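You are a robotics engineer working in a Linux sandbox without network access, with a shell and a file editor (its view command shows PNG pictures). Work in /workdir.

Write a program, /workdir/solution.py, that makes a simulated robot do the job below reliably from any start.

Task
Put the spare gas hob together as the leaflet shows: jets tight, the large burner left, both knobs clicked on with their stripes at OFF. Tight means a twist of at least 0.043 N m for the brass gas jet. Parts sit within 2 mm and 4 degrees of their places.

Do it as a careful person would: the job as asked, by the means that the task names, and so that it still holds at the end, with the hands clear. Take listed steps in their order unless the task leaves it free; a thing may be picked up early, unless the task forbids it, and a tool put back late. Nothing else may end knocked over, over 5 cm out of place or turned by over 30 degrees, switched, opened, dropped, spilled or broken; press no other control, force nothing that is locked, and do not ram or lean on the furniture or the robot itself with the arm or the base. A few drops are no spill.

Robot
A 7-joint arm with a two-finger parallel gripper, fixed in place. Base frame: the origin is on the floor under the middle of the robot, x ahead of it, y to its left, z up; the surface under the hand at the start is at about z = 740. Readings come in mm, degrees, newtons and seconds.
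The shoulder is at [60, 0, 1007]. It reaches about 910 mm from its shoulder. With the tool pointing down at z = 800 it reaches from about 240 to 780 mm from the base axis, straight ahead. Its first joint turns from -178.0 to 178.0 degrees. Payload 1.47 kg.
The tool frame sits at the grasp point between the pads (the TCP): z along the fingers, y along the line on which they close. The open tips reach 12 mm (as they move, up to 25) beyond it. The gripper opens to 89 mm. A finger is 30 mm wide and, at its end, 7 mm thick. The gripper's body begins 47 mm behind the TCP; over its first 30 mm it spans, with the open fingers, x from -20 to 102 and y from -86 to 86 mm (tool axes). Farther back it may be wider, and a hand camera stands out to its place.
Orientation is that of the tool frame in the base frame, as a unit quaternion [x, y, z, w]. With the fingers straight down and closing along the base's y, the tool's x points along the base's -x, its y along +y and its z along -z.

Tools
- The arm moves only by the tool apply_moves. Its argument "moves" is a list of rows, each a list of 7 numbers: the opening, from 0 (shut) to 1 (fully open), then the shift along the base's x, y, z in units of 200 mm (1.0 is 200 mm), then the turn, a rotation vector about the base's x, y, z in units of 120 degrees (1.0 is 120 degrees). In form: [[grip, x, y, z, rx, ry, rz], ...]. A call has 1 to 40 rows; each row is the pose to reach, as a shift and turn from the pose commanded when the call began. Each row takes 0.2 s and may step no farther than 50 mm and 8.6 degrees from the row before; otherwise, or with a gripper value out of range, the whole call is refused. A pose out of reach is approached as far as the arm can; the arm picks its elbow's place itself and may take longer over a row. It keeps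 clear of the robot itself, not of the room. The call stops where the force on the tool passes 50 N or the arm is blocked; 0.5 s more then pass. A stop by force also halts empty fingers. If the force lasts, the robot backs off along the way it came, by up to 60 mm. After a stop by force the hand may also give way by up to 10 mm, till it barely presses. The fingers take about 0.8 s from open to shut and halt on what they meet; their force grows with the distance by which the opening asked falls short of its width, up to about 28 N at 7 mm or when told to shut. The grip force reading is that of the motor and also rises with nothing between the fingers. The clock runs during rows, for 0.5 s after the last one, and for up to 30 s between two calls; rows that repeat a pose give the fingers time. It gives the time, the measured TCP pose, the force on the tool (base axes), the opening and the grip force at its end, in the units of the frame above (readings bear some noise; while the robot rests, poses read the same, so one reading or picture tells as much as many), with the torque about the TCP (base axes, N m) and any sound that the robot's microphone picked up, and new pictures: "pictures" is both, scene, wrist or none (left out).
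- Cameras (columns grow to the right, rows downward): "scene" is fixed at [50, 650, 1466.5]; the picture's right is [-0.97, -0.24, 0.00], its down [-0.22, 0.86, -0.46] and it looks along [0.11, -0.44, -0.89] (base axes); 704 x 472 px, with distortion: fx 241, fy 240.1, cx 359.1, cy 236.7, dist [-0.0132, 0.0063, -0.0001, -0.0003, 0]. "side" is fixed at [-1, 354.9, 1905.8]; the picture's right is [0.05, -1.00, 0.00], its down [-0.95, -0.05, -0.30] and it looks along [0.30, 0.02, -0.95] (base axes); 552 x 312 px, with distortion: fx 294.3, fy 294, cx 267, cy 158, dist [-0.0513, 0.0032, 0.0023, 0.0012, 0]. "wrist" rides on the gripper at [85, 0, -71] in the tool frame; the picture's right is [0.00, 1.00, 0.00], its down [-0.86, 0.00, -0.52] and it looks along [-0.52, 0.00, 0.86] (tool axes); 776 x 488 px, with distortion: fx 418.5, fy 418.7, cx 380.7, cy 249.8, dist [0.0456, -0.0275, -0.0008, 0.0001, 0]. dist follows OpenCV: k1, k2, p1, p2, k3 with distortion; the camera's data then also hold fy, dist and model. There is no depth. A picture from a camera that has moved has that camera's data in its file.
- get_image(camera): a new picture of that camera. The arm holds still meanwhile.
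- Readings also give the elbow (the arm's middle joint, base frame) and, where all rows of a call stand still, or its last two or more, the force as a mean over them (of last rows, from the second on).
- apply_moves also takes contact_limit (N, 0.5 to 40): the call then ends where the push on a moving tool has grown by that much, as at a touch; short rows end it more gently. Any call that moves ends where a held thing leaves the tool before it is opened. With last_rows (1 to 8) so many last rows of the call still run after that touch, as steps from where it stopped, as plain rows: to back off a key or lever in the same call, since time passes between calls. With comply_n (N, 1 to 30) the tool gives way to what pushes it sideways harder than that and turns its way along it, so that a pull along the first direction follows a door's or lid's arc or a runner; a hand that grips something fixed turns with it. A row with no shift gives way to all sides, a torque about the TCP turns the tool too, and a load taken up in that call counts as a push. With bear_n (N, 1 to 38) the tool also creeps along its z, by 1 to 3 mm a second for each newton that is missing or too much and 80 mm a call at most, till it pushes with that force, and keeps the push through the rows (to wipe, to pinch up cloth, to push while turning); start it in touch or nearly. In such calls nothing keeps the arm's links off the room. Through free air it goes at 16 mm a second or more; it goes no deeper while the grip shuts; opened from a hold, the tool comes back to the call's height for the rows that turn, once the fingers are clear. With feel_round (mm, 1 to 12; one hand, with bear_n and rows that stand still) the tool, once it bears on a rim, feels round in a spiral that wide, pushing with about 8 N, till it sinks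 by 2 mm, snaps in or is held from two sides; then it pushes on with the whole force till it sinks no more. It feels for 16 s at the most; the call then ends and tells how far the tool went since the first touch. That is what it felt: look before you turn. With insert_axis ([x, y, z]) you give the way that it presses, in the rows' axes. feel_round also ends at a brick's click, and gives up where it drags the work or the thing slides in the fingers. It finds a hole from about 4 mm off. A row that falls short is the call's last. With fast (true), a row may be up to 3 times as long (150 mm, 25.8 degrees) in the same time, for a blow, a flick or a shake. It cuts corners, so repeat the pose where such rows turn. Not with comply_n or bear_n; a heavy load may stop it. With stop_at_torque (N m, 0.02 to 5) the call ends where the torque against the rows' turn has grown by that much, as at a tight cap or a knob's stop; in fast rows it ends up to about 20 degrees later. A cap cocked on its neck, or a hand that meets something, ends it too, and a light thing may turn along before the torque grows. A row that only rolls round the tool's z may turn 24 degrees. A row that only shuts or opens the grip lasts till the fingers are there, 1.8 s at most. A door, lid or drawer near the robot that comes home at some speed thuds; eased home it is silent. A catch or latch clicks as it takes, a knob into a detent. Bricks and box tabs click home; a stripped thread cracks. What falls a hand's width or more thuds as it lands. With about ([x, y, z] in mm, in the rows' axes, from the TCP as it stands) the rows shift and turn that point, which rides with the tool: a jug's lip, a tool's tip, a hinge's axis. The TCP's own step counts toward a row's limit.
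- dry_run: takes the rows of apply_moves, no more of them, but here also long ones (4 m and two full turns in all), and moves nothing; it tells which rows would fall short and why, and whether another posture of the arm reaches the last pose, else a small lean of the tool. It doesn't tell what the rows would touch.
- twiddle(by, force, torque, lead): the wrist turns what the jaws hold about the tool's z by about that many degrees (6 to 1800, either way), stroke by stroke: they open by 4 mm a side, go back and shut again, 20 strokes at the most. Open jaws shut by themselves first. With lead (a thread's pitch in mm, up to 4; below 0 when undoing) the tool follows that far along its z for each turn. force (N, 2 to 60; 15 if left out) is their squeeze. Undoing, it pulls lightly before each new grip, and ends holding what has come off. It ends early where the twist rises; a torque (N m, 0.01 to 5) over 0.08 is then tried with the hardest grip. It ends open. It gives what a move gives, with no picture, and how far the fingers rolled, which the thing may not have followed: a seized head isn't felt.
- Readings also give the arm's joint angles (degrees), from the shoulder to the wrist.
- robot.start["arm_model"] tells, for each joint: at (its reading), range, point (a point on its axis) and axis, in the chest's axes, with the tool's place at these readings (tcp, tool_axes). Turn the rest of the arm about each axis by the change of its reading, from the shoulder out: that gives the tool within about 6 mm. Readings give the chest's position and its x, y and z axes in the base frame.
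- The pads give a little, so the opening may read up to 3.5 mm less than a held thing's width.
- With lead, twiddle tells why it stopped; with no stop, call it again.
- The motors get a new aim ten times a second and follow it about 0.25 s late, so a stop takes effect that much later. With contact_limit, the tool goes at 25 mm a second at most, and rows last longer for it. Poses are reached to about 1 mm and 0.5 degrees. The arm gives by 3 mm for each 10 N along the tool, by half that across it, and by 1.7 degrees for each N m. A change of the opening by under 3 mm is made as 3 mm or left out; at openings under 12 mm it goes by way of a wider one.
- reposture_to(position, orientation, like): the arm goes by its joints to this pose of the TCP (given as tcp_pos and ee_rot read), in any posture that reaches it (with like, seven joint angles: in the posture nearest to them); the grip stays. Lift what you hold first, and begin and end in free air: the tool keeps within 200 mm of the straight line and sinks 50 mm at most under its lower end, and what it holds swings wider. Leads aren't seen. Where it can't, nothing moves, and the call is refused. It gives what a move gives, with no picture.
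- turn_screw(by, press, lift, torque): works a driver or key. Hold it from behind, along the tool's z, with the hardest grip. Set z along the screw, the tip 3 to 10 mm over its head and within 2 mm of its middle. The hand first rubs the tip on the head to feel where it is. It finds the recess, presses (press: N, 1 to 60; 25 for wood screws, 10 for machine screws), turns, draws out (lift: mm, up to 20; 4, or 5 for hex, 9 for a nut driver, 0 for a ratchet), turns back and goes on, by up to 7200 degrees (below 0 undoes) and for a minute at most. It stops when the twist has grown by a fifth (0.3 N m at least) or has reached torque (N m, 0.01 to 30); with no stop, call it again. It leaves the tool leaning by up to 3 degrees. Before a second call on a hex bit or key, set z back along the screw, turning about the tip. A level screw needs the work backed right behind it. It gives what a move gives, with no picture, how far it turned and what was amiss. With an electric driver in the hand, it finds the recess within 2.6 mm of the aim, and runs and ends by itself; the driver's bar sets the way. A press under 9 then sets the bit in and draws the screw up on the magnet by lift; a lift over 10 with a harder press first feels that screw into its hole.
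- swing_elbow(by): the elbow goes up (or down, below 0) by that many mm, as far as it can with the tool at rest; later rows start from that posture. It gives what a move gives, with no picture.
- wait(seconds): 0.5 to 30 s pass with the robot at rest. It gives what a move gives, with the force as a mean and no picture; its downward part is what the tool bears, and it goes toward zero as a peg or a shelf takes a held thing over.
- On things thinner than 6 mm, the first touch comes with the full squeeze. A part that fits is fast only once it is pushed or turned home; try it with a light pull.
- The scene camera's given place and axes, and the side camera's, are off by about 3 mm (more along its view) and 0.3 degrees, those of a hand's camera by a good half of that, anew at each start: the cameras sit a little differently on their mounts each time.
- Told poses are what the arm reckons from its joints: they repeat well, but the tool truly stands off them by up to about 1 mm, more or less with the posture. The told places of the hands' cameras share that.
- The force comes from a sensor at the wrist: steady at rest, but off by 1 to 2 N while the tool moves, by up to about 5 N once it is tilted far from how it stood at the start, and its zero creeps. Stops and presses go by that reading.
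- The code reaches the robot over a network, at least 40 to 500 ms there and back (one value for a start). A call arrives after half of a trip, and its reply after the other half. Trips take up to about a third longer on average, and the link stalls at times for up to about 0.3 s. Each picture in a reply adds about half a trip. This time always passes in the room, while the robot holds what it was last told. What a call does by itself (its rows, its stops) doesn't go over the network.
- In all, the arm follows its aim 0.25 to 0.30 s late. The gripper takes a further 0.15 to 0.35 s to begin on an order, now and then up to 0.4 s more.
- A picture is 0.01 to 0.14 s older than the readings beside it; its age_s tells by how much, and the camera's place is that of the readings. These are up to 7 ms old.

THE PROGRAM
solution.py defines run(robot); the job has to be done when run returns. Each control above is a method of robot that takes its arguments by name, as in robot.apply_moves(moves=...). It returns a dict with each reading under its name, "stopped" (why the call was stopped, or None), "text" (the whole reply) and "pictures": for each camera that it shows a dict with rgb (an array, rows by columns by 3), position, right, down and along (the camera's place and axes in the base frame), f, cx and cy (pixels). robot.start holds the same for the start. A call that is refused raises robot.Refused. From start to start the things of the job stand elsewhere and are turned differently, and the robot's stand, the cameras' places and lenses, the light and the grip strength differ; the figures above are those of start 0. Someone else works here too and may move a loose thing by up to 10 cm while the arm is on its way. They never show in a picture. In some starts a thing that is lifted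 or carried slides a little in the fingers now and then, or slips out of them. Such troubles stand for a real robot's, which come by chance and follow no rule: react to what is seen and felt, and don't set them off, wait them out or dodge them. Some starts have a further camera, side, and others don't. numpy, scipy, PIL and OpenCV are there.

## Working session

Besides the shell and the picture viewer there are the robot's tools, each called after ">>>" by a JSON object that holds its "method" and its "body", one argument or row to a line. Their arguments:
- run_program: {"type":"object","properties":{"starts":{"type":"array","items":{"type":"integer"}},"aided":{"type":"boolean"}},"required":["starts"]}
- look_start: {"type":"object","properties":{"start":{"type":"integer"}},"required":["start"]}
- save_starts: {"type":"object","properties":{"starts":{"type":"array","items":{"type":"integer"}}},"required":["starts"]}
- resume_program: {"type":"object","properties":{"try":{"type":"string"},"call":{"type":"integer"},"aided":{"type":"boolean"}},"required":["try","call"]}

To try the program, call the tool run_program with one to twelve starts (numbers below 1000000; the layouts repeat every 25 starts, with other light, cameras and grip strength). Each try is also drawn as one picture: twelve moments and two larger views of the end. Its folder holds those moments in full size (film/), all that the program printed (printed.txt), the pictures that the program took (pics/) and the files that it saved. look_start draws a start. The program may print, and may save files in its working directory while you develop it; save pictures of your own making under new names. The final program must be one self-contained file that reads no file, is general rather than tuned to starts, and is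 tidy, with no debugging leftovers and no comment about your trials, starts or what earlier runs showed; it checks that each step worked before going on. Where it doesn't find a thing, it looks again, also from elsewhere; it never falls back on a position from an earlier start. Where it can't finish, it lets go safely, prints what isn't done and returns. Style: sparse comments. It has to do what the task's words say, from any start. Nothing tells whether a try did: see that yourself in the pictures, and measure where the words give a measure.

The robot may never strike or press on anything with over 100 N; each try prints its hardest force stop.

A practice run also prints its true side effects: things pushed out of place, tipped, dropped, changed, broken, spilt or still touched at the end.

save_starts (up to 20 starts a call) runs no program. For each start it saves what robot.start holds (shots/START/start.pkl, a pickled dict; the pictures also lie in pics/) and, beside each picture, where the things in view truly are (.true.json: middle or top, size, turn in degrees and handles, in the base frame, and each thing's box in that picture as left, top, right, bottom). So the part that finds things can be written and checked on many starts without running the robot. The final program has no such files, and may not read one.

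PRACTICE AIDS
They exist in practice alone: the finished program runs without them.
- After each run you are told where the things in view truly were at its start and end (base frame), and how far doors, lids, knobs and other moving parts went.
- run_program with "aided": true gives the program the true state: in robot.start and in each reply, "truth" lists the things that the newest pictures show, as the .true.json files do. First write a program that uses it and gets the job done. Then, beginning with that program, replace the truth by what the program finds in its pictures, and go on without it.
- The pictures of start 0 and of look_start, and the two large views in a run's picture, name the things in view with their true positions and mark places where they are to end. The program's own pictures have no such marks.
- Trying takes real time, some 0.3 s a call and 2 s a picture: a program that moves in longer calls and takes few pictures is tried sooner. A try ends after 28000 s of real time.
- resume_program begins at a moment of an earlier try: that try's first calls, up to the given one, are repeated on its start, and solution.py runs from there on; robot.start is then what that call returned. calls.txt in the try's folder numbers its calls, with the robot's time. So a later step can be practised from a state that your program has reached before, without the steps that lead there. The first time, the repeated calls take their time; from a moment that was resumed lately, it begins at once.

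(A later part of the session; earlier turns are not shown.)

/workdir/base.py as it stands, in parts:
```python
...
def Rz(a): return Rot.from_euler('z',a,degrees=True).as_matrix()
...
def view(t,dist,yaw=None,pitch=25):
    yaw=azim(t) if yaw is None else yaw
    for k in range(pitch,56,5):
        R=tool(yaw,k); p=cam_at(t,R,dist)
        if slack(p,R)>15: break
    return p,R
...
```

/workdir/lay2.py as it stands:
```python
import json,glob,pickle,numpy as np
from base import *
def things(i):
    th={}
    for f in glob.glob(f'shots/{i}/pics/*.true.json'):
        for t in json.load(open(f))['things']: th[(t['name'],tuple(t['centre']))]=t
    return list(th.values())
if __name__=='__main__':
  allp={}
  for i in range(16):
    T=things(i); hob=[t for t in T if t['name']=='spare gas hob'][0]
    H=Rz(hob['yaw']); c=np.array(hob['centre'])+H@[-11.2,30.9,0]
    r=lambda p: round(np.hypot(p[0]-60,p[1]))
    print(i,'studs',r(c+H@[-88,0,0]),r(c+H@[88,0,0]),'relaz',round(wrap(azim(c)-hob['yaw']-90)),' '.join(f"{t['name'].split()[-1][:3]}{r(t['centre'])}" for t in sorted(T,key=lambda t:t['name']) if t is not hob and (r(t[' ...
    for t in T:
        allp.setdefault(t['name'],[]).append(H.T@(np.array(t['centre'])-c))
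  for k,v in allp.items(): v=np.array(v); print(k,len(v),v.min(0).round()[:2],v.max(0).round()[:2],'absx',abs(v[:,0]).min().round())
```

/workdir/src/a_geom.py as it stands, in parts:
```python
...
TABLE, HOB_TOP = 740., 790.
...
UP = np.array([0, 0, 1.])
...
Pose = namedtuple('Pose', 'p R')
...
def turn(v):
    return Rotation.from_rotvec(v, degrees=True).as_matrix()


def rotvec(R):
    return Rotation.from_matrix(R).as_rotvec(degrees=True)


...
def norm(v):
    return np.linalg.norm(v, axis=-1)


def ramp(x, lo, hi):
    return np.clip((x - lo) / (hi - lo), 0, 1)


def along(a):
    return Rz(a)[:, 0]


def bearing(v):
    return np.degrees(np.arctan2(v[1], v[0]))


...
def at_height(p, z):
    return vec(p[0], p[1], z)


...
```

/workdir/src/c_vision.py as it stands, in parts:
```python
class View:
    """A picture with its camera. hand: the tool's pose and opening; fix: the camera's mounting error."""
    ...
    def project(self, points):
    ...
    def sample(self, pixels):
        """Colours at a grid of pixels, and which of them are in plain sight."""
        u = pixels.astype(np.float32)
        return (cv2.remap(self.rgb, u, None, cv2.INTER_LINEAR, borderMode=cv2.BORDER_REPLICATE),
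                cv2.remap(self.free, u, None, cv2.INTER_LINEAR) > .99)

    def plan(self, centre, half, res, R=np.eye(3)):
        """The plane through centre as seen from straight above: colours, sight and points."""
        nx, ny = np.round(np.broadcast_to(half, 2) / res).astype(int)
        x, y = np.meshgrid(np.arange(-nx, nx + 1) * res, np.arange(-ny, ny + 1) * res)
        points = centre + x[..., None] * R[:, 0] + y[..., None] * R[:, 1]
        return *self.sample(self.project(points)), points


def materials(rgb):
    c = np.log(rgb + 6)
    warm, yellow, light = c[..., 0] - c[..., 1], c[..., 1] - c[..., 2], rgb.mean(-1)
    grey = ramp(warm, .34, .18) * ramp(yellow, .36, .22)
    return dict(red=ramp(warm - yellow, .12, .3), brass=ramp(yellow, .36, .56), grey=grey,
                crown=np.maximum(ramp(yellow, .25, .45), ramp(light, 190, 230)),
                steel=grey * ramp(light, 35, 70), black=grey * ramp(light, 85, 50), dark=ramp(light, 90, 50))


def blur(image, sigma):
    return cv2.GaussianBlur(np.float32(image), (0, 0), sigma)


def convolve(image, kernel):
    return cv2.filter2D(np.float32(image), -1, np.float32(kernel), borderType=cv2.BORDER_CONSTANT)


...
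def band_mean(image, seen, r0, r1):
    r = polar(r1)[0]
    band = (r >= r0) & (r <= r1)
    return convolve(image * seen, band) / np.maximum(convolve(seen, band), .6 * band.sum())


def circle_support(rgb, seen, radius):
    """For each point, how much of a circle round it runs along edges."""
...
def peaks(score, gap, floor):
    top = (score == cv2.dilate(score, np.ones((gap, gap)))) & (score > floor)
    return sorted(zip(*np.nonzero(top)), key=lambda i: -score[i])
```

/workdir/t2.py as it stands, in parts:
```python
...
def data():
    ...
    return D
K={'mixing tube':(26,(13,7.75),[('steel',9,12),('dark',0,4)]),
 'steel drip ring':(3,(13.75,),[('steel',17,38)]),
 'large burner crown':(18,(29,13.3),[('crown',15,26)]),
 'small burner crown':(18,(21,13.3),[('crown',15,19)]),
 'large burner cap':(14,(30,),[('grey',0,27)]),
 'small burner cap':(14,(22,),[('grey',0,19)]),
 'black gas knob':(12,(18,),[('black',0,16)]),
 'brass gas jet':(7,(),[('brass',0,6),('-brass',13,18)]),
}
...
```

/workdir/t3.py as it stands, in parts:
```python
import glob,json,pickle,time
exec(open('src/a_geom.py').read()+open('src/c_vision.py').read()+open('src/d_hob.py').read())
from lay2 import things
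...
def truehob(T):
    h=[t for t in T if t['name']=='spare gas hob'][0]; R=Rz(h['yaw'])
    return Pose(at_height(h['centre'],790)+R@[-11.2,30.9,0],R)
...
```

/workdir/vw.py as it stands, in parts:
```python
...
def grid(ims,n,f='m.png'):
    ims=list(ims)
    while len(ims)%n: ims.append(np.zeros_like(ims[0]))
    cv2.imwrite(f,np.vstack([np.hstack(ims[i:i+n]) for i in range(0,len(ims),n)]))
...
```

View /workdir/m.png

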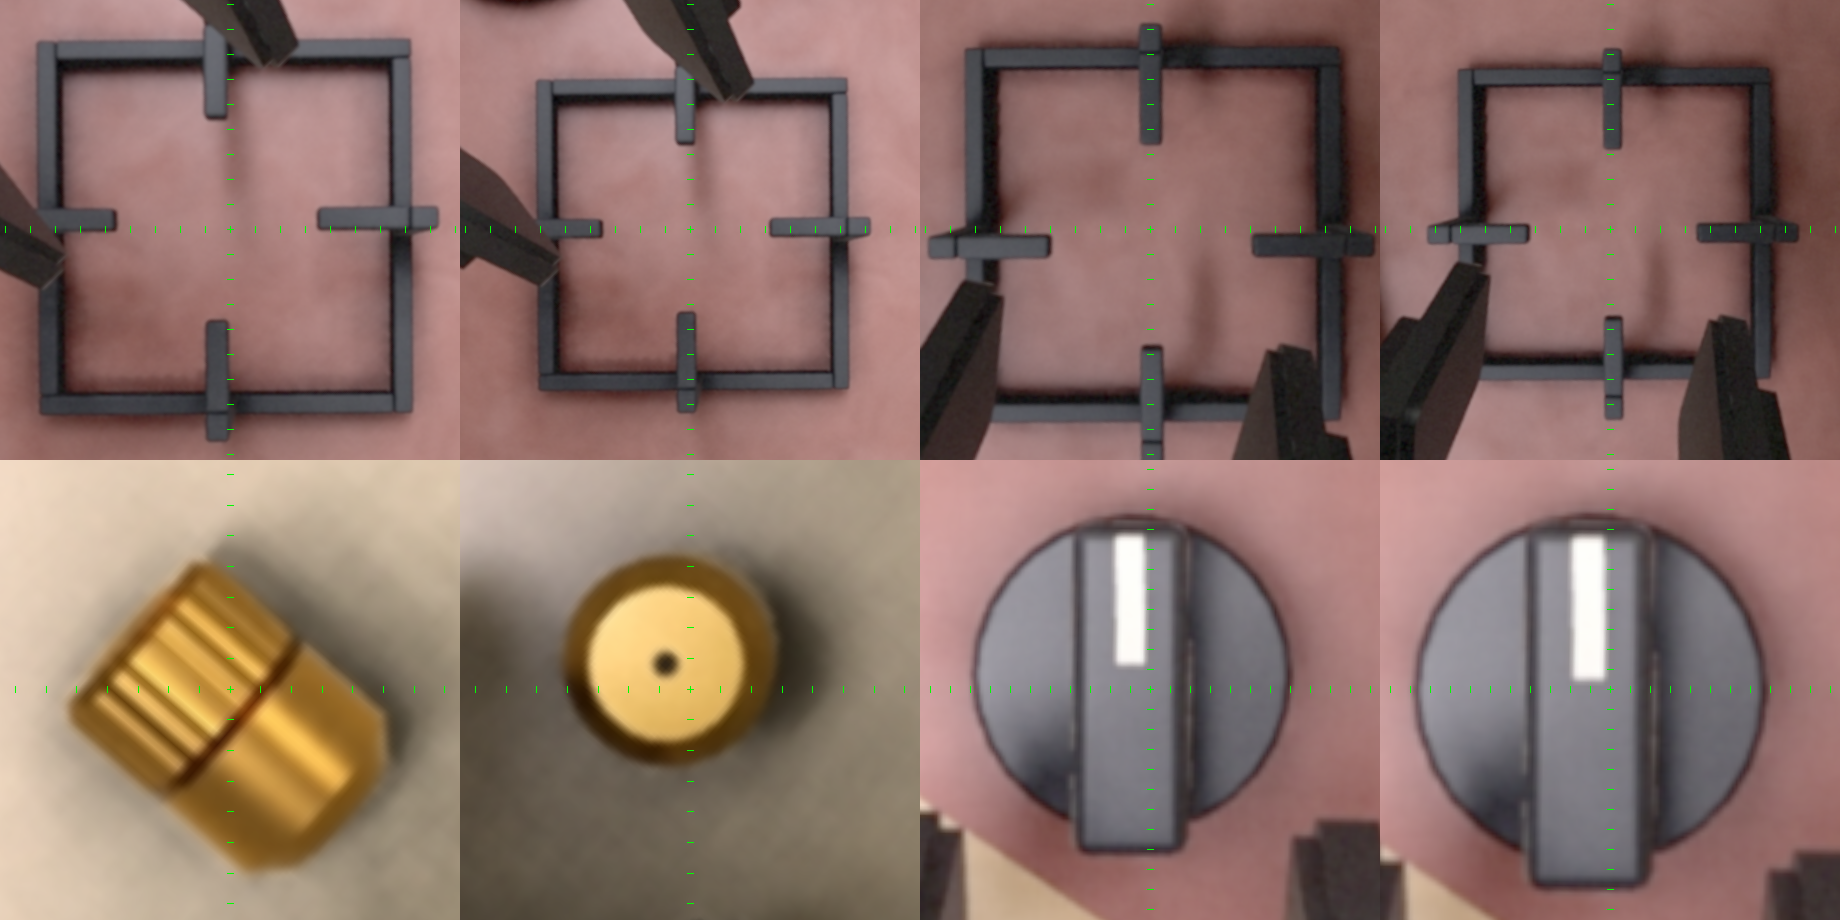

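```bash
cd /workdir && cat > src/e_parts.py <<'E'


# An outline is a table of edge points: place, outward normal, how far the wall drops from that
# edge where it looks the same as the top, and +1 or -1 where outside is the brighter or darker side.
def circle(radius, z, drop=0., sign=0.):
    normals = np.array([along(a) for a in np.linspace(0, 360, int(16 + 1.5 * radius), endpoint=False)])
    return np.c_[normals * radius + UP * z, normals, np.tile([drop, sign], (len(normals), 1))]


def edge(start, end, z, drop=0., sign=0.):
    """A straight edge with the outside on its right."""
    start, end = vec(*start, z), vec(*end, z)
    length = norm(end - start)
    row = np.r_[np.cross(end - start, UP) / length, drop, sign]
    return np.array([np.r_[start + t * (end - start), row] for t in np.linspace(0, 1, 2 + int(length / 3))])


def four_ways(*outlines):
    rows = np.vstack(outlines)
    return np.vstack([np.c_[rows[:, :3] @ Rz(a).T, rows[:, 3:6] @ Rz(a).T, rows[:, 6:]] for a in (0, 90, 180, 270)])


# seat: height of the fitted part's foot over the hob; width: what the fingers hold;
# circles and bands (material, radii): how it looks in the plane at height `face`.
Part = namedtuple('Part', 'name height seat width face circles bands outline')


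def crown(name, radius):
    return Part(name, 18, 18, 2 * radius, 18, (radius, 13.3), (('crown', 15, radius - 2), ('-crown', radius + 3, radius + 7)),
                np.vstack([circle(radius, 18), circle(13.3, 18)]))


def cap(name, radius):
    return Part(name, 15, 30, 2 * radius, 13, (radius,), (('grey', 0, radius - 3),), circle(radius, 13.5, 7, 1))


JET = Part('jet', 18, 0, 14, 7, (), (('brass', 0, 6), ('-brass', 13, 19)), np.vstack([circle(5.2, 18), circle(7, 15.5)]))
TUBE = Part('mixing tube', 26, 0, 26, 26, (13, 7.75), (('steel', 9, 12), ('-gold', 15, 19)),
            np.vstack([circle(13, 26), circle(7.75, 26, 0, 1)]))
RING = Part('drip ring', 15, 0, 3, 2, (13.75,), (('steel', 17, 38),), np.vstack([circle(56, 15, 0, -1), circle(13.75, 2)]))
LARGE_CROWN, SMALL_CROWN = crown('large crown', 29), crown('small crown', 21)
LARGE_CAP, SMALL_CAP = cap('large cap', 30), cap('small cap', 22)
SUPPORT = Part('pan support', 56, 0, 8, 7, (), (), four_ways(
    edge((74.7, -70), (74.7, -22), 10, 10, 1), edge((74.7, 22), (74.7, 70), 10, 10, 1),
    edge((67, 55), (67, 22), 10, 10, 1), edge((67, -22), (67, -55), 10, 10, 1),
    edge((36, -4), (52, -4), 55.5, 9, 1), edge((52, 4), (36, 4), 55.5, 9, 1), edge((34, 2), (34, -2), 55.5, 9, 1)))
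KNOB = Part('knob', 27, 2, 12, 27, (), (), np.vstack([
    circle(17.7, 11, 7, 1), edge((3.5, -1.5), (14.5, -1.5), 27, 0, -1), edge((14.5, 1.5), (3.5, 1.5), 27, 0, -1),
    edge((4.5, -1.5), (13.5, -1.5), 27, 0, -1), edge((13.5, 1.5), (4.5, 1.5), 27, 0, -1),
    edge((2.5, .6), (2.5, -.6), 27, 0, -1), edge((15.5, -.6), (15.5, .6), 27, 0, -1)]))


def round_score(part, rgb, seen, m):
    score = np.min([circle_support(rgb, seen, r) for r in part.circles], 0) if part.circles else 1.
    for material, r0, r1 in part.bands:
        score = score * band_mean(1 - m[material[1:]] if material[0] == '-' else m[material], seen, r0, r1)
    return score


def masked_mean(image, seen, mask, least=.6):
    return convolve(image * seen, mask) / np.maximum(convolve(seen, mask), least * mask.sum())


def knob_score(rgb, seen, m, yaw):
    light = rgb.mean(-1)
    stripe = convolve(light * m['grey'] * seen, box(17, 1., yaw, 4, 14, -1.01, 1.01) / 22)
    bar = [box(17, 1., yaw, *b) for b in ((2, 14, 3, 5), (2, 14, -5, -3), (-14, 0, -4, 4))]
    beside = np.max([convolve(light + 200 * (m['red'] + 1 - seen), b / b.sum()) for b in bar], 0)
    return ramp((stripe - beside) / (stripe + beside + 20), 0, .7)


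def support_score(rgb, seen, m, yaw):
    def square(half):
        return box(62, 2., yaw, -half, half, -half, half)
    bars = masked_mean(m['black'], seen, square(74) & ~square(68))
    gaps = [1 - masked_mean(m['black'], seen, mask) for mask in (square(86) & ~square(80), square(61) & ~square(50))]
    return bars * gaps[0] * gaps[1]


def spot(view, part, centre, half):
    """Likely poses, as (score, pose), of a part that stands at centre's height within half of it."""
    res = 2. if part is SUPPORT else 1.
    rgb, seen, points = view.plan(centre + UP * part.face, half, res)
    m = materials(rgb)
    if part is KNOB or part is SUPPORT:
        yaws, rate = (np.arange(0, 360, 12), knob_score) if part is KNOB else (np.arange(0, 90, 4), support_score)
        scores = np.array([rate(rgb, seen, m, yaw) for yaw in yaws])
        score, yaw = scores.max(0), yaws[scores.argmax(0)]
    else:
        score = round_score(part, rgb, seen, m)
        yaw = np.zeros(score.shape)
    if centre[2] < HOB_TOP - 20:
        score = score * ramp(band_mean(m['red'], seen, 0, 70), .03, .15)
    score = blur(score, .5)
    return [(score[i], Pose(points[i] - UP * part.face, Rz(yaw[i]))) for i in peaks(score, 25, .25)[:6]]


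def fit_outline(view, outline, pose, give, spans=(3., 1.5, 1.)):
    """Moves pose till the outline lies on the picture's edges.

    give: rows of (shift, turn) by which it may well be off. Returns the pose and the share of points that fit.
    """
    def moved(x):
        step = x @ give
        return Pose(pose.p + step[:3], turn(step[3:]) @ pose.R)

    x, share = np.zeros(len(give)), 0.
    for span in spans:
        now = moved(x)
        normals = outline[:, 3:6] @ now.R.T
        faces_us = ((view.eye - now.p - outline[:, :3] @ now.R.T) * normals).sum(1) > 0
        local = outline[:, :3] - np.outer(outline[:, 6] * faces_us, UP)
        points = now.p + local @ now.R.T
        pixels = view.project(points)
        tangent = view.project(points + np.cross(now.R[:, 2], normals) * .5) - pixels
        across = np.c_[tangent[:, 1], -tangent[:, 0]] / (norm(tangent)[:, None] + 1e-9)
        across *= np.sign(((view.project(points + normals * .5) - pixels) * across).sum(1))[:, None]
        scale = view.data['f'] / norm(points - view.eye)
        offsets = np.arange(-span - .4, span + .41, .1)
        rgb, seen = view.sample(pixels[:, None] + (across * scale[:, None])[:, None] * offsets[:, None])
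        level = np.sqrt(rgb + 10)
        change, offsets = level[:, 8:] - level[:, :-8], offsets[4:-4]
        strength = norm(change) * (change.sum(-1) * outline[:, 7:] >= 0)
        best = (strength * np.exp(-.5 * (offsets / span) ** 2)).argmax(1)
        seen = seen.all(1)
        sharp = seen & (strength[np.arange(len(best)), best] > .55) & (abs(offsets[best]) < span - .05)
        if sharp.sum() < 10:
            return pose, 0.
        goal = pixels + across * (scale * offsets[best])[:, None]

        def misses(x):
            then = moved(x)
            return (((view.project(then.p + local @ then.R.T) - goal) * across).sum(1) / scale)[sharp]

        x = least_squares(lambda x: np.r_[misses(x), .3 * x], x, loss='cauchy', f_scale=span / 4).x
        share = (abs(misses(x)) < .6).sum() / max(seen.sum(), .55 * len(seen))
    return moved(x), share


def on_level(part):
    """How a part that stands on a level surface may be off."""
    return np.diag([5., 5, 0, 0, 0, 8])[[0, 1, 5] if part is KNOB or part is SUPPORT else [0, 1]]


def jet_pose(view, p):
    """The jet near p as a pose whose z points from its bore to its nozzle, and how sure that is."""
    for _ in range(3):
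        rgb, seen, points = view.plan(p + UP * 7, 13, .25)
        c = np.log(rgb + 6)
        yellow = c[..., 1] - c[..., 2]
        near = norm(points - p - UP * 7) < 13
        level = max(.7 * np.percentile(yellow[near], 92), .3)
        weight = ramp(yellow, level - .08, level + .08) * near
        if weight.sum() < 800 or not seen[near].all():
            return None, 0.
        p = (points * weight[..., None]).sum((0, 1)) / weight.sum() - UP * 7
    lean = (view.eye - p) * FLAT / (view.eye[2] - p[2])
    upright, share = fit_outline(view, JET.outline, Pose(p + lean * -2, np.eye(3)), on_level(JET), (1.5, 1., .7))
    light, _, points = view.plan(upright.p + UP * 18, 5, .2)
    light, r = light.mean(-1), norm(points - upright.p - UP * 18)
    face = np.median(light[(r > 3.6) & (r < 4.8)])
    hole, bore = 1 - light[r < 1].min() / face, 1 - np.median(light[(r > 1.5) & (r < 2.3)]) / face
    even = light[(r > 2) & (r < 4.4)].std() / face
    if bore > .5:
        return Pose(upright.p + UP * 18, turn([180, 0, 0])), bore
    if share > .55 and hole > .2 and even < .15:
        return upright, share

    rgb, _, points = view.plan(p + UP * 12, 7, .2)
    gy, gx = np.gradient(blur(np.log(rgb.mean(-1) + 30), 1)[..., None], axis=(0, 1))
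    inner = norm(points - p - UP * 12) < 6.5
    yaws = np.radians(np.arange(0, 180, 2))
    streaks = (abs(gy * np.cos(yaws) - gx * np.sin(yaws)) - abs(gx * np.cos(yaws) + gy * np.sin(yaws)))[inner].mean(0)
    R = Rz(2. * streaks.argmax())
    light = np.log(view.plan(p + UP * 13, (10, 4), .2, R)[0].mean(-1) + 30)
    profile = np.float32(light.mean(0, keepdims=True))
    dip = (cv2.morphologyEx(profile, cv2.MORPH_CLOSE, np.ones((1, 15))) - profile)[0]
    groove = 32 + dip[32:69].argmax()
    ribs = abs(blur(light, 1) - blur(light, 3.5)).mean(0)
    ahead, behind = ribs[groove + 8:groove + 28].mean(), ribs[groove - 27:groove - 7].mean()
    bore_way = R[:, 0] * np.sign(ahead - behind)
    middle = p + UP * 7 + R[:, 0] * (groove - 50) * .2 - bore_way * .7
    R = Rz(bearing(bore_way)) @ turn([0, -90, 0])
    return Pose(middle + bore_way * 9, R), float(ramp(abs(np.log(ahead / behind)), 0, .6) * ramp(dip[groove], .03, .12))
E
python3 - <<'E'
s=open('/workdir/src/c_vision.py').read()
s=s.replace("""                crown=np.maximum(ramp(yellow, .25, .45), ramp(light, 190, 230)),
""","""                gold=ramp(yellow, .5, .65), crown=np.maximum(ramp(yellow, .25, .45), ramp(light, 190, 230)),
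""").replace(", dark=ramp(light, 90, 50))",")")
open('/workdir/src/c_vision.py','w').write(s)
E
cat > lib.py <<'E'
import glob,json,pickle,time,sys
exec(''.join(open(f'/workdir/src/{n}.py').read() for n in ('a_geom','c_vision','d_hob','e_parts')))
from vw import grid
def load(f): return pickle.load(open(f,'rb'))
KINDS={'brass gas jet':JET,'mixing tube':TUBE,'steel drip ring':RING,'large burner crown':LARGE_CROWN,'small burner crown':SMALL_CROWN,'large burner cap':LARGE_CAP,'small burner cap':SMALL_CAP,'iron pan support':SUPPORT,'black gas knob':KNOB}
def draw(v,outline,pose,half,size=220,g=.7):
    c=pose.p+pose.R@outline[:,:3].mean(0); u=v.project(c); s=size/(2*half*v.data['f']/((c-v.eye)@v.axes[2]))
    M=np.array([[s,0,size/2-s*u[0]],[0,s,size/2-s*u[1]]])
    a=(255*(cv2.warpAffine(v.data['rgb'][...,::-1],M,(size,size),flags=cv2.INTER_CUBIC)/255.)**g).astype(np.uint8)
    N=outline[:,3:6]@pose.R.T; f=((v.eye-pose.p-outline[:,:3]@pose.R.T)*N).sum(1)>0
    for q in v.project(pose.p+(outline[:,:3]-np.outer(outline[:,6]*f,UP))@pose.R.T):
        x,y=(M@[*q,1]).round().astype(int)
        if 0<=x<size and 0<=y<size: a[y:y+2,x:x+2]=(0,255,0)
    return a
def label(a,t,y=12): cv2.putText(a,t,(2,y),0,.42,(0,0,0),3); cv2.putText(a,t,(2,y),0,.42,(0,255,255)); return a
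E
cat > t5.py <<'E'
from lib import *
ims={}
for s in (1,3,10,13):
    fix=load(f'fix{s}.pkl')
    for i in range(14):
        d=load(f'runs/017_start{s}/p{i}.pkl'); v=View(d['im'],Pose(d['p'],d['R']),d['w'],fix)
        T=[t for t in d['T'] if t['name'] in KINDS and (vec(*t['centre'])-v.eye)@v.axes[2]>0]
        t=min(T,key=lambda t:norm(v.project(vec(*t['centre']))-[380,250])); part=KINDS[t['name']]; c=at_height(t['centre'],TABLE)
        if norm(v.project(c)-[380,250])>200: continue
        C=spot(v,part,c,200); C=[x for x in C if norm(x[1].p-c)<20]
        if not C: print('miss',s,i,part.name); continue
        sc,pose=C[0]
        if part is JET:
            pose,q=jet_pose(v,pose.p); mid=pose.p+pose.R[:,2]*9; ol=np.vstack([circle(7,0),circle(7,8.3),circle(5,18)])
        else: pose,q=fit_outline(v,part.outline,pose,on_level(part)); mid=pose.p; ol=part.outline
        a=draw(v,ol,pose,{'jet':16,'mixing tube':20,'drip ring':66,'pan support':110,'knob':26}.get(part.name,36))
        dy=bearing(pose.R[:,0])-t['yaw']
        label(a,f"{sc:.2f} q{q:.2f} {(mid-c)[:2].round(1)} {(dy+45)%90-45:.1f}"); ims.setdefault(part.name.split()[-1],[]).append(a)
grid([a for n in ims for a in (ims[n]+[ims[n][0]*0]*8)[:8]],8)
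E
time python3 t5.py
```

```text
real	0m14.682s
user	0m14.639s
sys	0m0.303s
```

View /workdir/m.png

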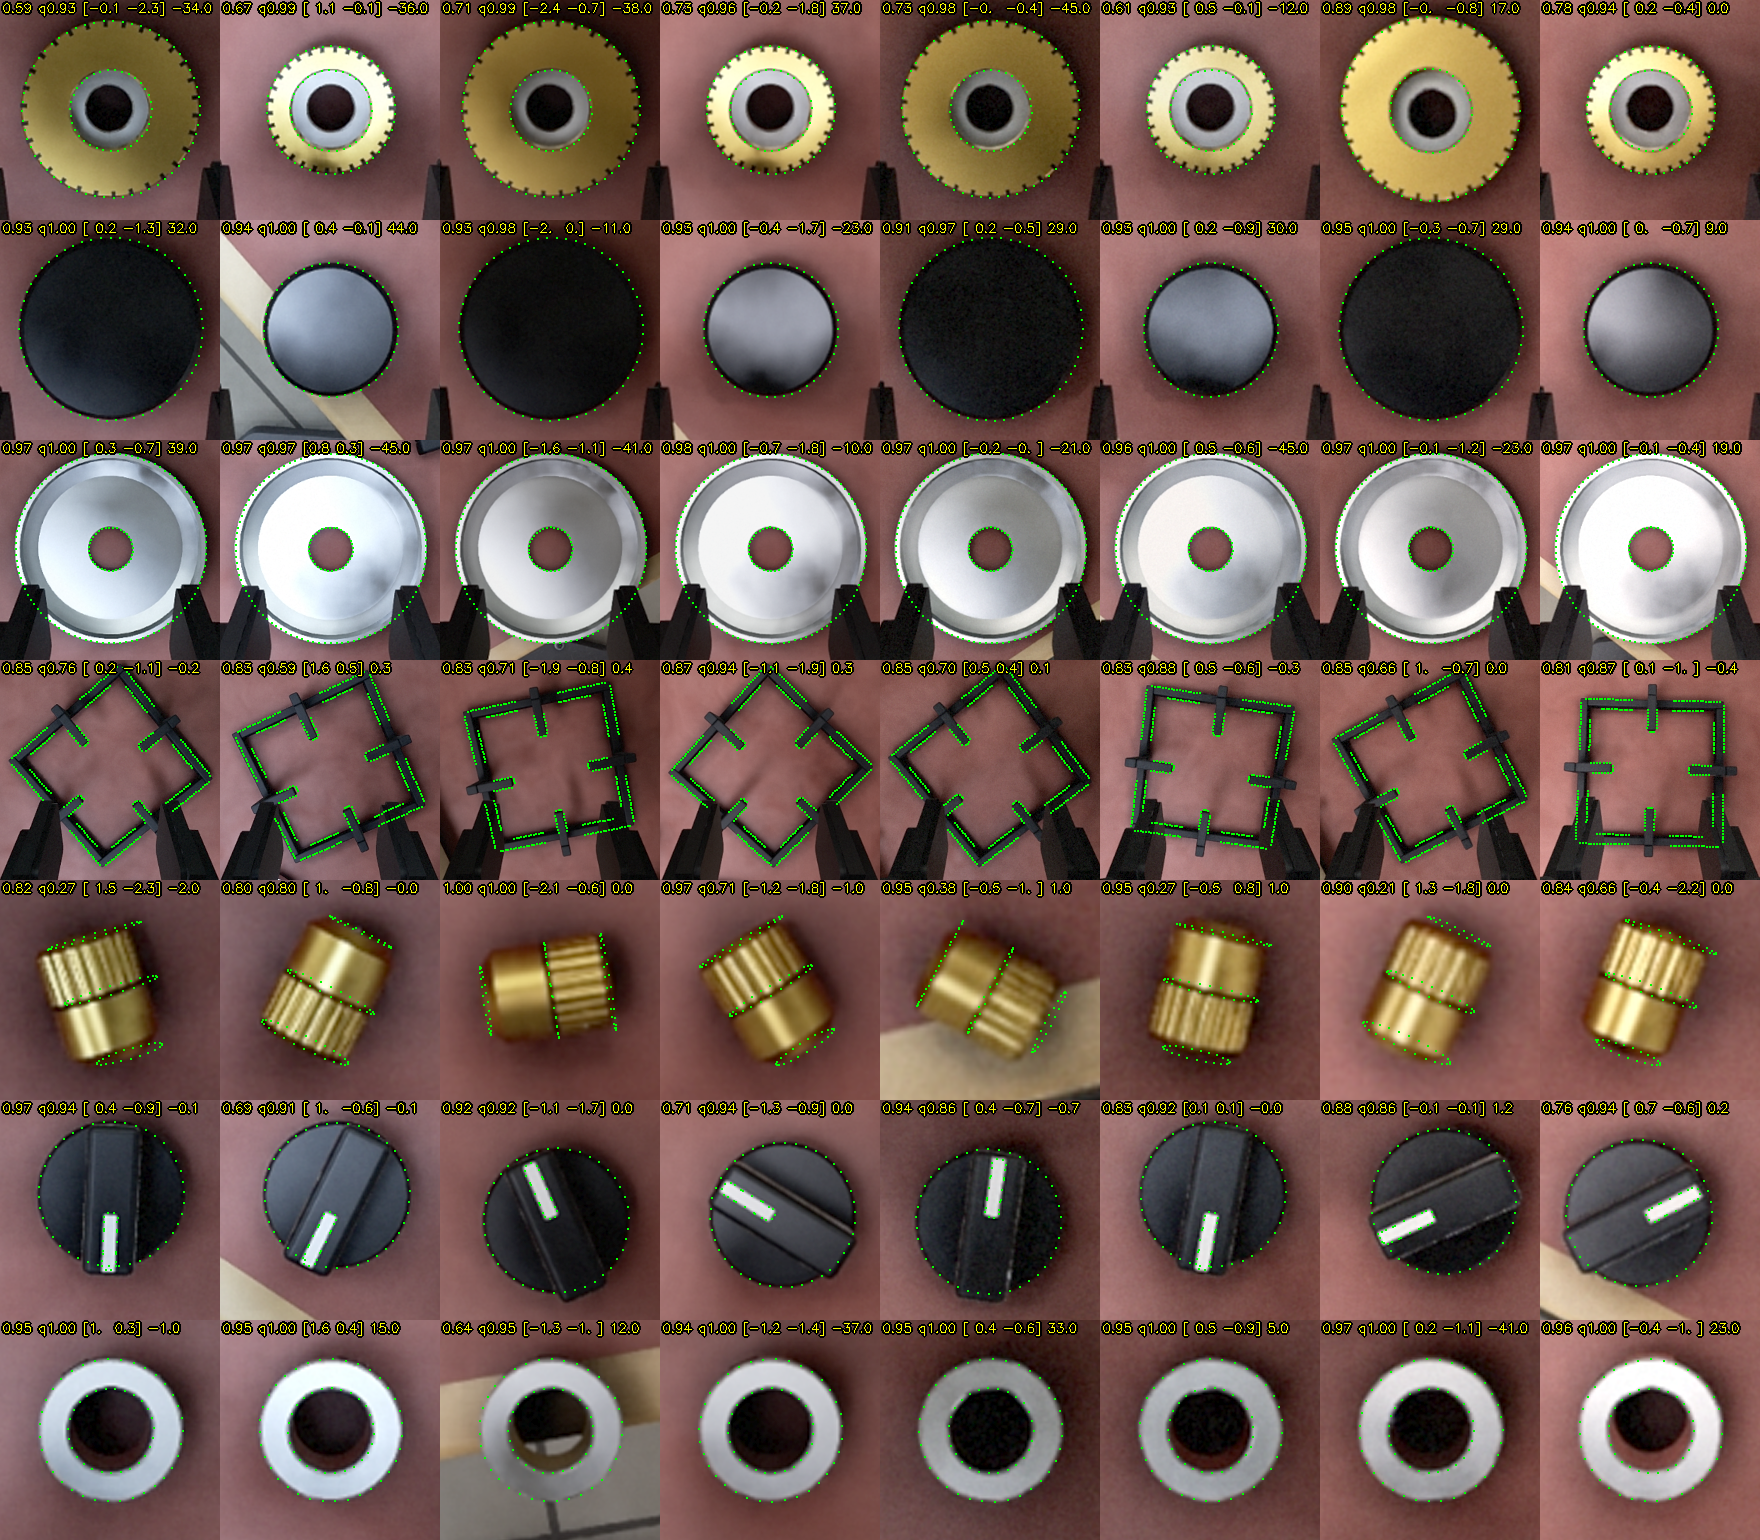

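```bash
cd /workdir && cat > t6.py <<'E'
from lib import *
files=sorted(glob.glob('runs/017_start*/[pc]*.pkl'))+sorted(glob.glob('runs/009_start0/a0.pkl'))
ims=[]
for f in files:
    d=load(f); v=View(d['im'],Pose(d['p'],d['R']),d['w'])
    raw=View(d['im']); raw.rgb=np.float32(d['im']['rgb'])
    for t in d['T']:
        if 'jet' not in t['name']: continue
        c=at_height(t['centre'],t['centre'][2]-7); u=v.project(c)
        if not(30<u[0]<746 and 30<u[1]<300) or norm((v.eye-c)[:2])>.45*(v.eye[2]-c[2]): continue
        pose,q=jet_pose(v,c)
        if pose is None: continue
        R=Rz(bearing(-pose.R[:,2])); g=pose.p+pose.R[:,2]*8.3
        x,a=np.meshgrid(np.arange(-45,46)*.2,np.radians(np.arange(-50,50.1,1.5)))
        P=g+x[...,None]*R[:,0]+7*np.sin(a)[...,None]*R[:,1]+7*np.cos(a)[...,None]*UP
        rgb=cv2.remap(raw.rgb,raw.project(P).astype(np.float32),None,cv2.INTER_CUBIC); L=np.log(np.maximum(rgb.mean(-1),0)+30)
        out=[]
        for sl in (slice(53,73),slice(18,38)):
            pr=L[:,sl].mean(1); hp=pr-cv2.GaussianBlur(pr[:,None],(1,0),0,sigmaY=2.5).ravel()
            F=abs(np.fft.rfft((pr-pr.mean())*np.hanning(len(pr)),240)); 
            out.append((np.median(abs(hp)),abs(hp).mean(),F[20:28].max(),F[14:40].argmax()+14))
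        o=np.array(out); im=cv2.resize(np.clip(rgb[...,::-1],0,255).astype(np.uint8),None,fx=2,fy=2)
        label(im,f"{np.log(o[0,:3]/o[1,:3]).round(1)} {o[:,3]}"); label(im,f"{norm(v.eye-c):.0f} q{q:.1f}",128); ims.append(im)
grid(ims,8)
# support segments
segs=[edge((74.7, -70), (74.7, -22), 10, 10, 1), edge((67, 55), (67, 22), 10, 10, 1),edge((36, -4), (52, -4), 55.5, 9, 1), edge((34, 2), (34, -2), 55.5, 9, 1)]
for s in (1,3,10,13):
  for f in sorted(glob.glob(f'runs/017_start{s}/p*.pkl')):
    d=load(f); v=View(d['im'],Pose(d['p'],d['R']),d['w'],load(f'fix{s}.pkl'))
    for t in d['T']:
        if 'support' in t['name'] and norm((v.eye-t['centre'])[:2])<60:
            pose,q=fit_outline(v,SUPPORT.outline,Pose(at_height(t['centre'],740),Rz(t['yaw'])),on_level(SUPPORT)); o=[]
            for sg in segs:
                ol=four_ways(sg); N=ol[:,3:6]@pose.R.T; fu=((v.eye-pose.p-ol[:,:3]@pose.R.T)*N).sum(1)>0
                P=pose.p+(ol[:,:3]-np.outer(ol[:,6]*fu,UP))@pose.R.T; off=np.arange(-3,3.01,.1)
                rgb,seen=v.sample(v.project(P[:,None]+N[:,None]*off[:,None])); l=np.sqrt(rgb+10); ch=l[:,8:]-l[:,:-8]
                b=off[4:-4][(norm(ch)*(ch.sum(-1)>0)).argmax(1)][seen.all(1)]; o.append(np.percentile(b,[20,50,80]).round(1).tolist())
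            print(round(q,2),o)
E
python3 t6.py
```

```text
0.77 [[0.3, 0.5, 2.5], [-0.3, -0.1, 2.6], [-0.3, -0.1, 0.0], [-0.9, -0.5, -0.2]]
0.56 [[0.2, 1.5, 1.8], [-0.1, 0.1, 1.2], [-0.9, -0.1, 0.6], [-1.7, -0.8, 0.1]]
0.93 [[0.1, 0.5, 0.7], [-0.4, -0.2, 2.3], [-0.3, -0.2, 0.0], [-1.0, -0.6, -0.2]]
0.72 [[0.2, 0.4, 1.8], [-0.2, -0.1, 0.2], [-0.4, 0.0, 0.0], [-1.0, -0.7, -0.2]]
0.88 [[0.2, 0.4, 0.5], [-0.4, -0.1, 2.0], [-0.6, -0.1, -0.0], [-1.2, -0.7, -0.2]]
0.71 [[0.3, 0.8, 2.3], [-0.4, -0.1, 2.5], [-0.3, -0.1, 0.0], [-1.2, -0.6, -0.4]]
0.88 [[0.1, 0.4, 0.7], [-0.5, -0.1, 0.3], [-0.2, -0.1, 0.1], [-0.8, -0.7, -0.5]]
0.65 [[0.4, 0.6, 2.6], [-0.4, -0.1, 2.6], [-0.2, 0.0, 0.1], [-1.1, -0.7, -0.3]]
```

View /workdir/m.png

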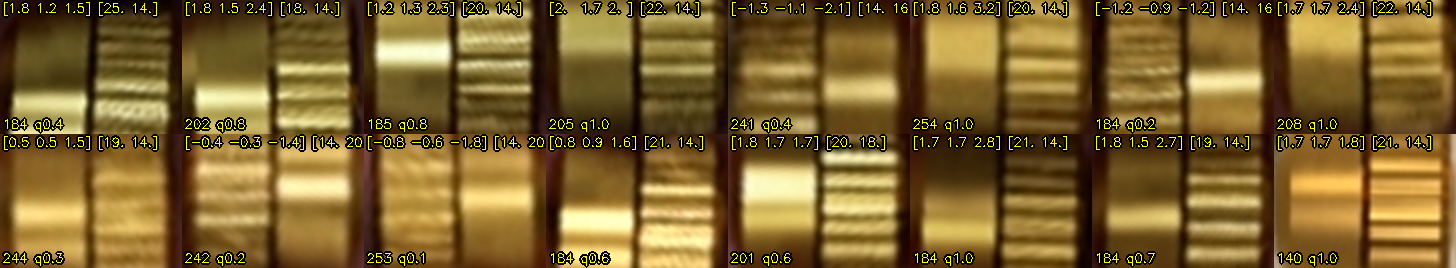

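```bash
cd /workdir && python3 - <<'E'
s=open('src/e_parts.py').read()
a=s.index("def jet_pose")
s=s[:a]+'''def brass_middle(view, p):
    for _ in range(3):
        rgb, seen, points = view.plan(p, 13, .25)
        yellow = np.log((rgb[..., 1] + 6) / (rgb[..., 2] + 6))
        near = norm(points - p) < 13
        level = max(.7 * np.percentile(yellow[near], 92), .3)
        weight = ramp(yellow, level - .08, level + .08) * near
        if weight.sum() < 800 or not seen[near].all():
            return None
        p = (points * weight[..., None]).sum((0, 1)) / weight.sum()
    return p


def standing_jet(view, foot):
    """Pose of a jet that shows its pierced nozzle or its bore to the camera, else None."""
    pose, share = fit_outline(view, JET.outline, Pose(foot, np.eye(3)), on_level(JET), (1.5, 1., .7))
    rgb, _, points = view.plan(pose.p + UP * 18, 5, .2)
    light, r = rgb.mean(-1), norm(points - pose.p - UP * 18)
    light = light / np.median(light[(r > 3.6) & (r < 4.8)])
    if np.percentile(light[r < 2.3], 80) < .5:
        return Pose(pose.p + UP * 18, turn([180, 0, 0]))
    if share > .55 and light[r < 1].min() < .8 and light[(r > 2) & (r < 4.4)].std() < .15:
        return pose
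    return None


def lying_jet(view, middle):
    """Pose of a jet on its side, from its streaks, its groove and the ribs at its bore end, else None."""
    def light(points):
        return np.log(view.sample(view.project(points))[0].mean(-1) + 30)

    points = view.plan(middle + UP * 5, 7, .2)[2]
    gy, gx = np.gradient(blur(light(points), 1)[..., None], axis=(0, 1))
    yaws = np.radians(np.arange(0, 180, 2))
    streaks = abs(gy * np.cos(yaws) - gx * np.sin(yaws)) - abs(gx * np.cos(yaws) + gy * np.sin(yaws))
    R = Rz(2. * streaks[norm(points - middle - UP * 5) < 6.5].mean(0).argmax())
    x, a = np.meshgrid(np.arange(-50, 51) * .2, np.radians(np.arange(-50, 50.1, 1.5)))
    skin = light(middle + np.dstack([x, 7 * np.sin(a), 7 * np.cos(a)]) @ R.T)
    profile = skin.mean(0, keepdims=True)
    dip = (cv2.morphologyEx(profile, cv2.MORPH_CLOSE, np.ones((1, 15))) - profile)[0]
    groove = 32 + dip[32:69].argmax()
    ribs = []
    for start in (groove + 8, groove - 27):
        line = skin[:, start:start + 20].mean(1)
        ribs.append(abs(np.fft.rfft((line - line.mean()) * np.hanning(len(line)), 240))[19:28].max())
    lead = np.log(ribs[0] / ribs[1])
    if abs(lead) < .5 or dip[groove] < .04:
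        return None
    bore_way = R[:, 0] * np.sign(lead)
    return Pose(middle + R[:, 0] * x[0, groove] + bore_way * 8.3, Rz(bearing(bore_way)) @ turn([0, -90, 0]))


def measure(view, part, pose):
    """The exact pose of a part that was spotted in a close picture, or None if it is no such part."""
    if part is JET:
        middle = brass_middle(view, pose.p + UP * 7)
        if middle is None:
            return None
        sight = (view.eye - middle) / (view.eye[2] - middle[2])
        return standing_jet(view, at_height(middle + sight * 6, pose.p[2])) or lying_jet(view, middle)
    pose, share = fit_outline(view, part.outline, pose, on_level(part))
    return pose if share > (.45 if part is SUPPORT else .7) else None
'''
s=s.replace("edge((74.7, -70), (74.7, -22), 10, 10, 1), edge((74.7, 22), (74.7, 70), 10, 10, 1)","edge((75, -70), (75, -22), 10, 10, 1), edge((75, 22), (75, 70), 10, 10, 1)").replace("edge((34, 2), (34, -2)","edge((34.5, 2), (34.5, -2)")
open('src/e_parts.py','w').write(s)
E
cat > t7.py <<'E'
from lib import *
from t3 import truehob
from lay2 import things
D=[]
for s in (1,3,10,13):
    for f in sorted(glob.glob(f'runs/017_start{s}/s*.pkl'))+sorted(glob.glob(f'runs/017_start{s}/p*.pkl'))[::2]:
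        v=load(f); D.append((f[9:-4],View(v['im'],Pose(v['p'],v['R']),v['w'],load(f'fix{s}.pkl')),v['T'],truehob(things(s))))
for k,part in KINDS.items():
    tp=[];fp=[];t0=time.time()
    for n,v,T,h in D:
        c=v.eye+v.axes[2]*(TABLE-v.eye[2])/v.axes[2][2]
        tr=[np.array(t['centre'][:2]) for t in T if t['name']==k]
        for sc,pose in spot(v,part,c,min(330,1.1*(v.eye[2]-TABLE))):
            d=min([norm(pose.p[:2]-t) for t in tr]+[999]); q=h.R.T@(pose.p-h.p)
            if abs(q[0])<215 and q[1]>-151: continue
            o=min(T,key=lambda t:norm(pose.p[:2]-t['centre'][:2]))
            ok=measure(v,part,pose) is not None
            (tp if d<7 else fp).append((round(float(sc),2),ok,n,o['name'].split()[-1],int(norm(pose.p[:2]-o['centre'][:2]))))
    tp.sort(); fp.sort(reverse=True)
    print(k,len(tp),np.percentile([t[0] for t in tp],[0,10,25,50,90]).round(2),'measured',sum(t[1] for t in tp),'t',round((time.time()-t0)/len(D),2),'\n  FP',len(fp),fp[:5],'\n  FP ok',[x for x in fp if x[1]][:8])
E
time python3 t7.py
```

```text
brass gas jet 27 [0.45 0.78 0.82 0.9  1.  ] measured 17 t 0.15 
  FP 87 [(0.8, False, 'start3/p10', 'crown', 23), (0.79, False, 'start1/p8', 'crown', 8), (0.75, False, 'start13/s1', 'crown', 22), (0.75, False, 'start13/s0', 'crown', 22), (0.74, False, 'start13/p8', 'crown', 18)] 
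  FP ok [(0.71, True, 'start1/s1', 'crown', 21), (0.7, True, 'start13/s2', 'crown', 13), (0.65, True, 'start3/s1', 'crown', 15), (0.65, True, 'start1/s1', 'crown', 12), (0.59, True, 'start3/p10', 'crown', 12), (0.58, True, 'start13/s1', 'crown', 12), (0.46, True, 'start10/s1', 'crown', 19), (0.27, True, 'start3/p4', 'ring', 61)]
mixing tube 26 [0.38 0.78 0.95 0.96 0.97] measured 26 t 0.22 
  FP 10 [(0.73, True, 'start10/s1', 'crown', 1), (0.62, True, 'start10/p12', 'crown', 2), (0.57, True, 'start3/p12', 'crown', 1), (0.53, True, 'start1/s2', 'crown', 6), (0.5, False, 'start3/s2', 'crown', 1)] 
  FP ok [(0.73, True, 'start10/s1', 'crown', 1), (0.62, True, 'start10/p12', 'crown', 2), (0.57, True, 'start3/p12', 'crown', 1), (0.53, True, 'start1/s2', 'crown', 6), (0.34, True, 'start13/p8', 'crown', 1)]
steel drip ring 25 [0.45 0.71 0.96 0.96 0.97] measured 23 t 0.16 
  FP 22 [(0.34, False, 'start10/p6', 'knob', 104), (0.31, False, 'start1/s3', 'cap', 93), (0.31, False, 'start1/s2', 'crown', 115), (0.3, False, 'start3/s0', 'knob', 78), (0.29, False, 'start13/s0', 'knob', 54)] 
  FP ok []
large burner crown 7 [0.59 0.62 0.66 0.7  0.81] measured 7 t 0.22 
  FP 0 [] 
  FP ok []
small burner crown 15 [0.35 0.5  0.54 0.6  0.77] measured 14 t 0.23 
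  FP 0 [] 
  FP ok []
large burner cap 12 [0.63 0.8  0.83 0.86 0.93] measured 7 t 0.18 
  FP 96 [(0.62, False, 'start3/p6', 'tube', 45), (0.53, False, 'start10/p8', 'knob', 90), (0.52, False, 'start3/p10', 'cap', 9), (0.45, False, 'start10/p10', 'cap', 10), (0.43, False, 'start1/s0', 'cap', 8)] 
  FP ok []
small burner cap 12 [0.36 0.8  0.84 0.89 0.93] measured 12 t 0.19 
  FP 178 [(0.63, False, 'start13/p4', 'knob', 1), (0.63, False, 'start1/p6', 'knob', 2), (0.62, False, 'start13/p10', 'knob', 2), (0.61, False, 'start10/p6', 'knob', 3), (0.6, False, 'start13/s0', 'knob', 2)] 
  FP ok [(0.35, True, 'start1/s4', 'cap', 16), (0.32, True, 'start1/p4', 'knob', 5)]
iron pan support 26 [0.27 0.37 0.49 0.74 0.86] measured 18 t 0.57 
  FP 88 [(0.54, False, 'start13/s4', 'support', 66), (0.53, True, 'start10/s2', 'support', 74), (0.47, False, 'start13/s4', 'support', 33), (0.46, True, 'start3/s2', 'support', 66), (0.46, True, 'start13/s2', 'support', 80)] 
  FP ok [(0.53, True, 'start10/s2', 'support', 74), (0.46, True, 'start3/s2', 'support', 66), (0.46, True, 'start13/s2', 'support', 80)]
black gas knob 21 [0.32 0.56 0.66 0.71 0.92] measured 12 t 1.59 
  FP 190 [(0.64, False, 'start3/p4', 'tube', 15), (0.56, False, 'start1/s3', 'knob', 8), (0.55, False, 'start3/p6', 'tube', 13), (0.54, False, 'start13/s0', 'ring', 32), (0.54, False, 'start10/p6', 'jet', 39)] 
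  FP ok []
real	2m49.393s
user	2m42.887s
sys	0m7.467s
```

```bash
cd /workdir && cat > t8.py <<'E'
from lib import *
ims=[]; fix=vec(-.1,1.1,-.45,-.07,.06,-.14)
for n,part in (('015_start0/tube',TUBE),('015_start0/ring',RING),('015_start0/crown',LARGE_CROWN),('015_start0/cap',LARGE_CAP),('015_start0/sup',SUPPORT),('016_start0/knob',KNOB),('009_start0/a',JET)):
    for tag in ('45' if part is JET else 'ght'):
        f=f'runs/{n}{tag}.pkl'
        d=load(f); v=View(d['im'],Pose(d['p'],d['R']),d['w'],fix)
        T=[t for t in d['T'] if KINDS.get(t['name']) is part]
        if not T: print('none',f); continue
        t=min(T,key=lambda t:norm(d['p']-t['centre']))
        c=at_height(t['centre'],t['centre'][2]-part.height/2)
        yaw=t['yaw']+90*(part is KNOB)
        R=d['R']; x,y=R[:,0],R[:,1]
        give=np.array([[*x*3,0,0,0],[*y*1,0,0,0],[*UP*3,0,0,0],[0,0,0,*y*4]])
        pose,q=fit_outline(v,part.outline,Pose(c,Rz(yaw)),give)
        a=draw(v,part.outline,pose,{'jet':16,'mixing tube':24,'drip ring':76,'pan support':110,'knob':26}.get(part.name,42),260)
        label(a,f"{n[11:]}{tag} q{q:.2f} {(R.T@(pose.p-c)).round(1)} {rotvec(pose.R@Rz(-yaw))@y:.1f}"); label(a,f"{(R.T@(pose.p-d['p'])).round(1)}",28); ims.append(a)
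grid(ims,7)
E
python3 t8.py
```

```text
(no output)
```

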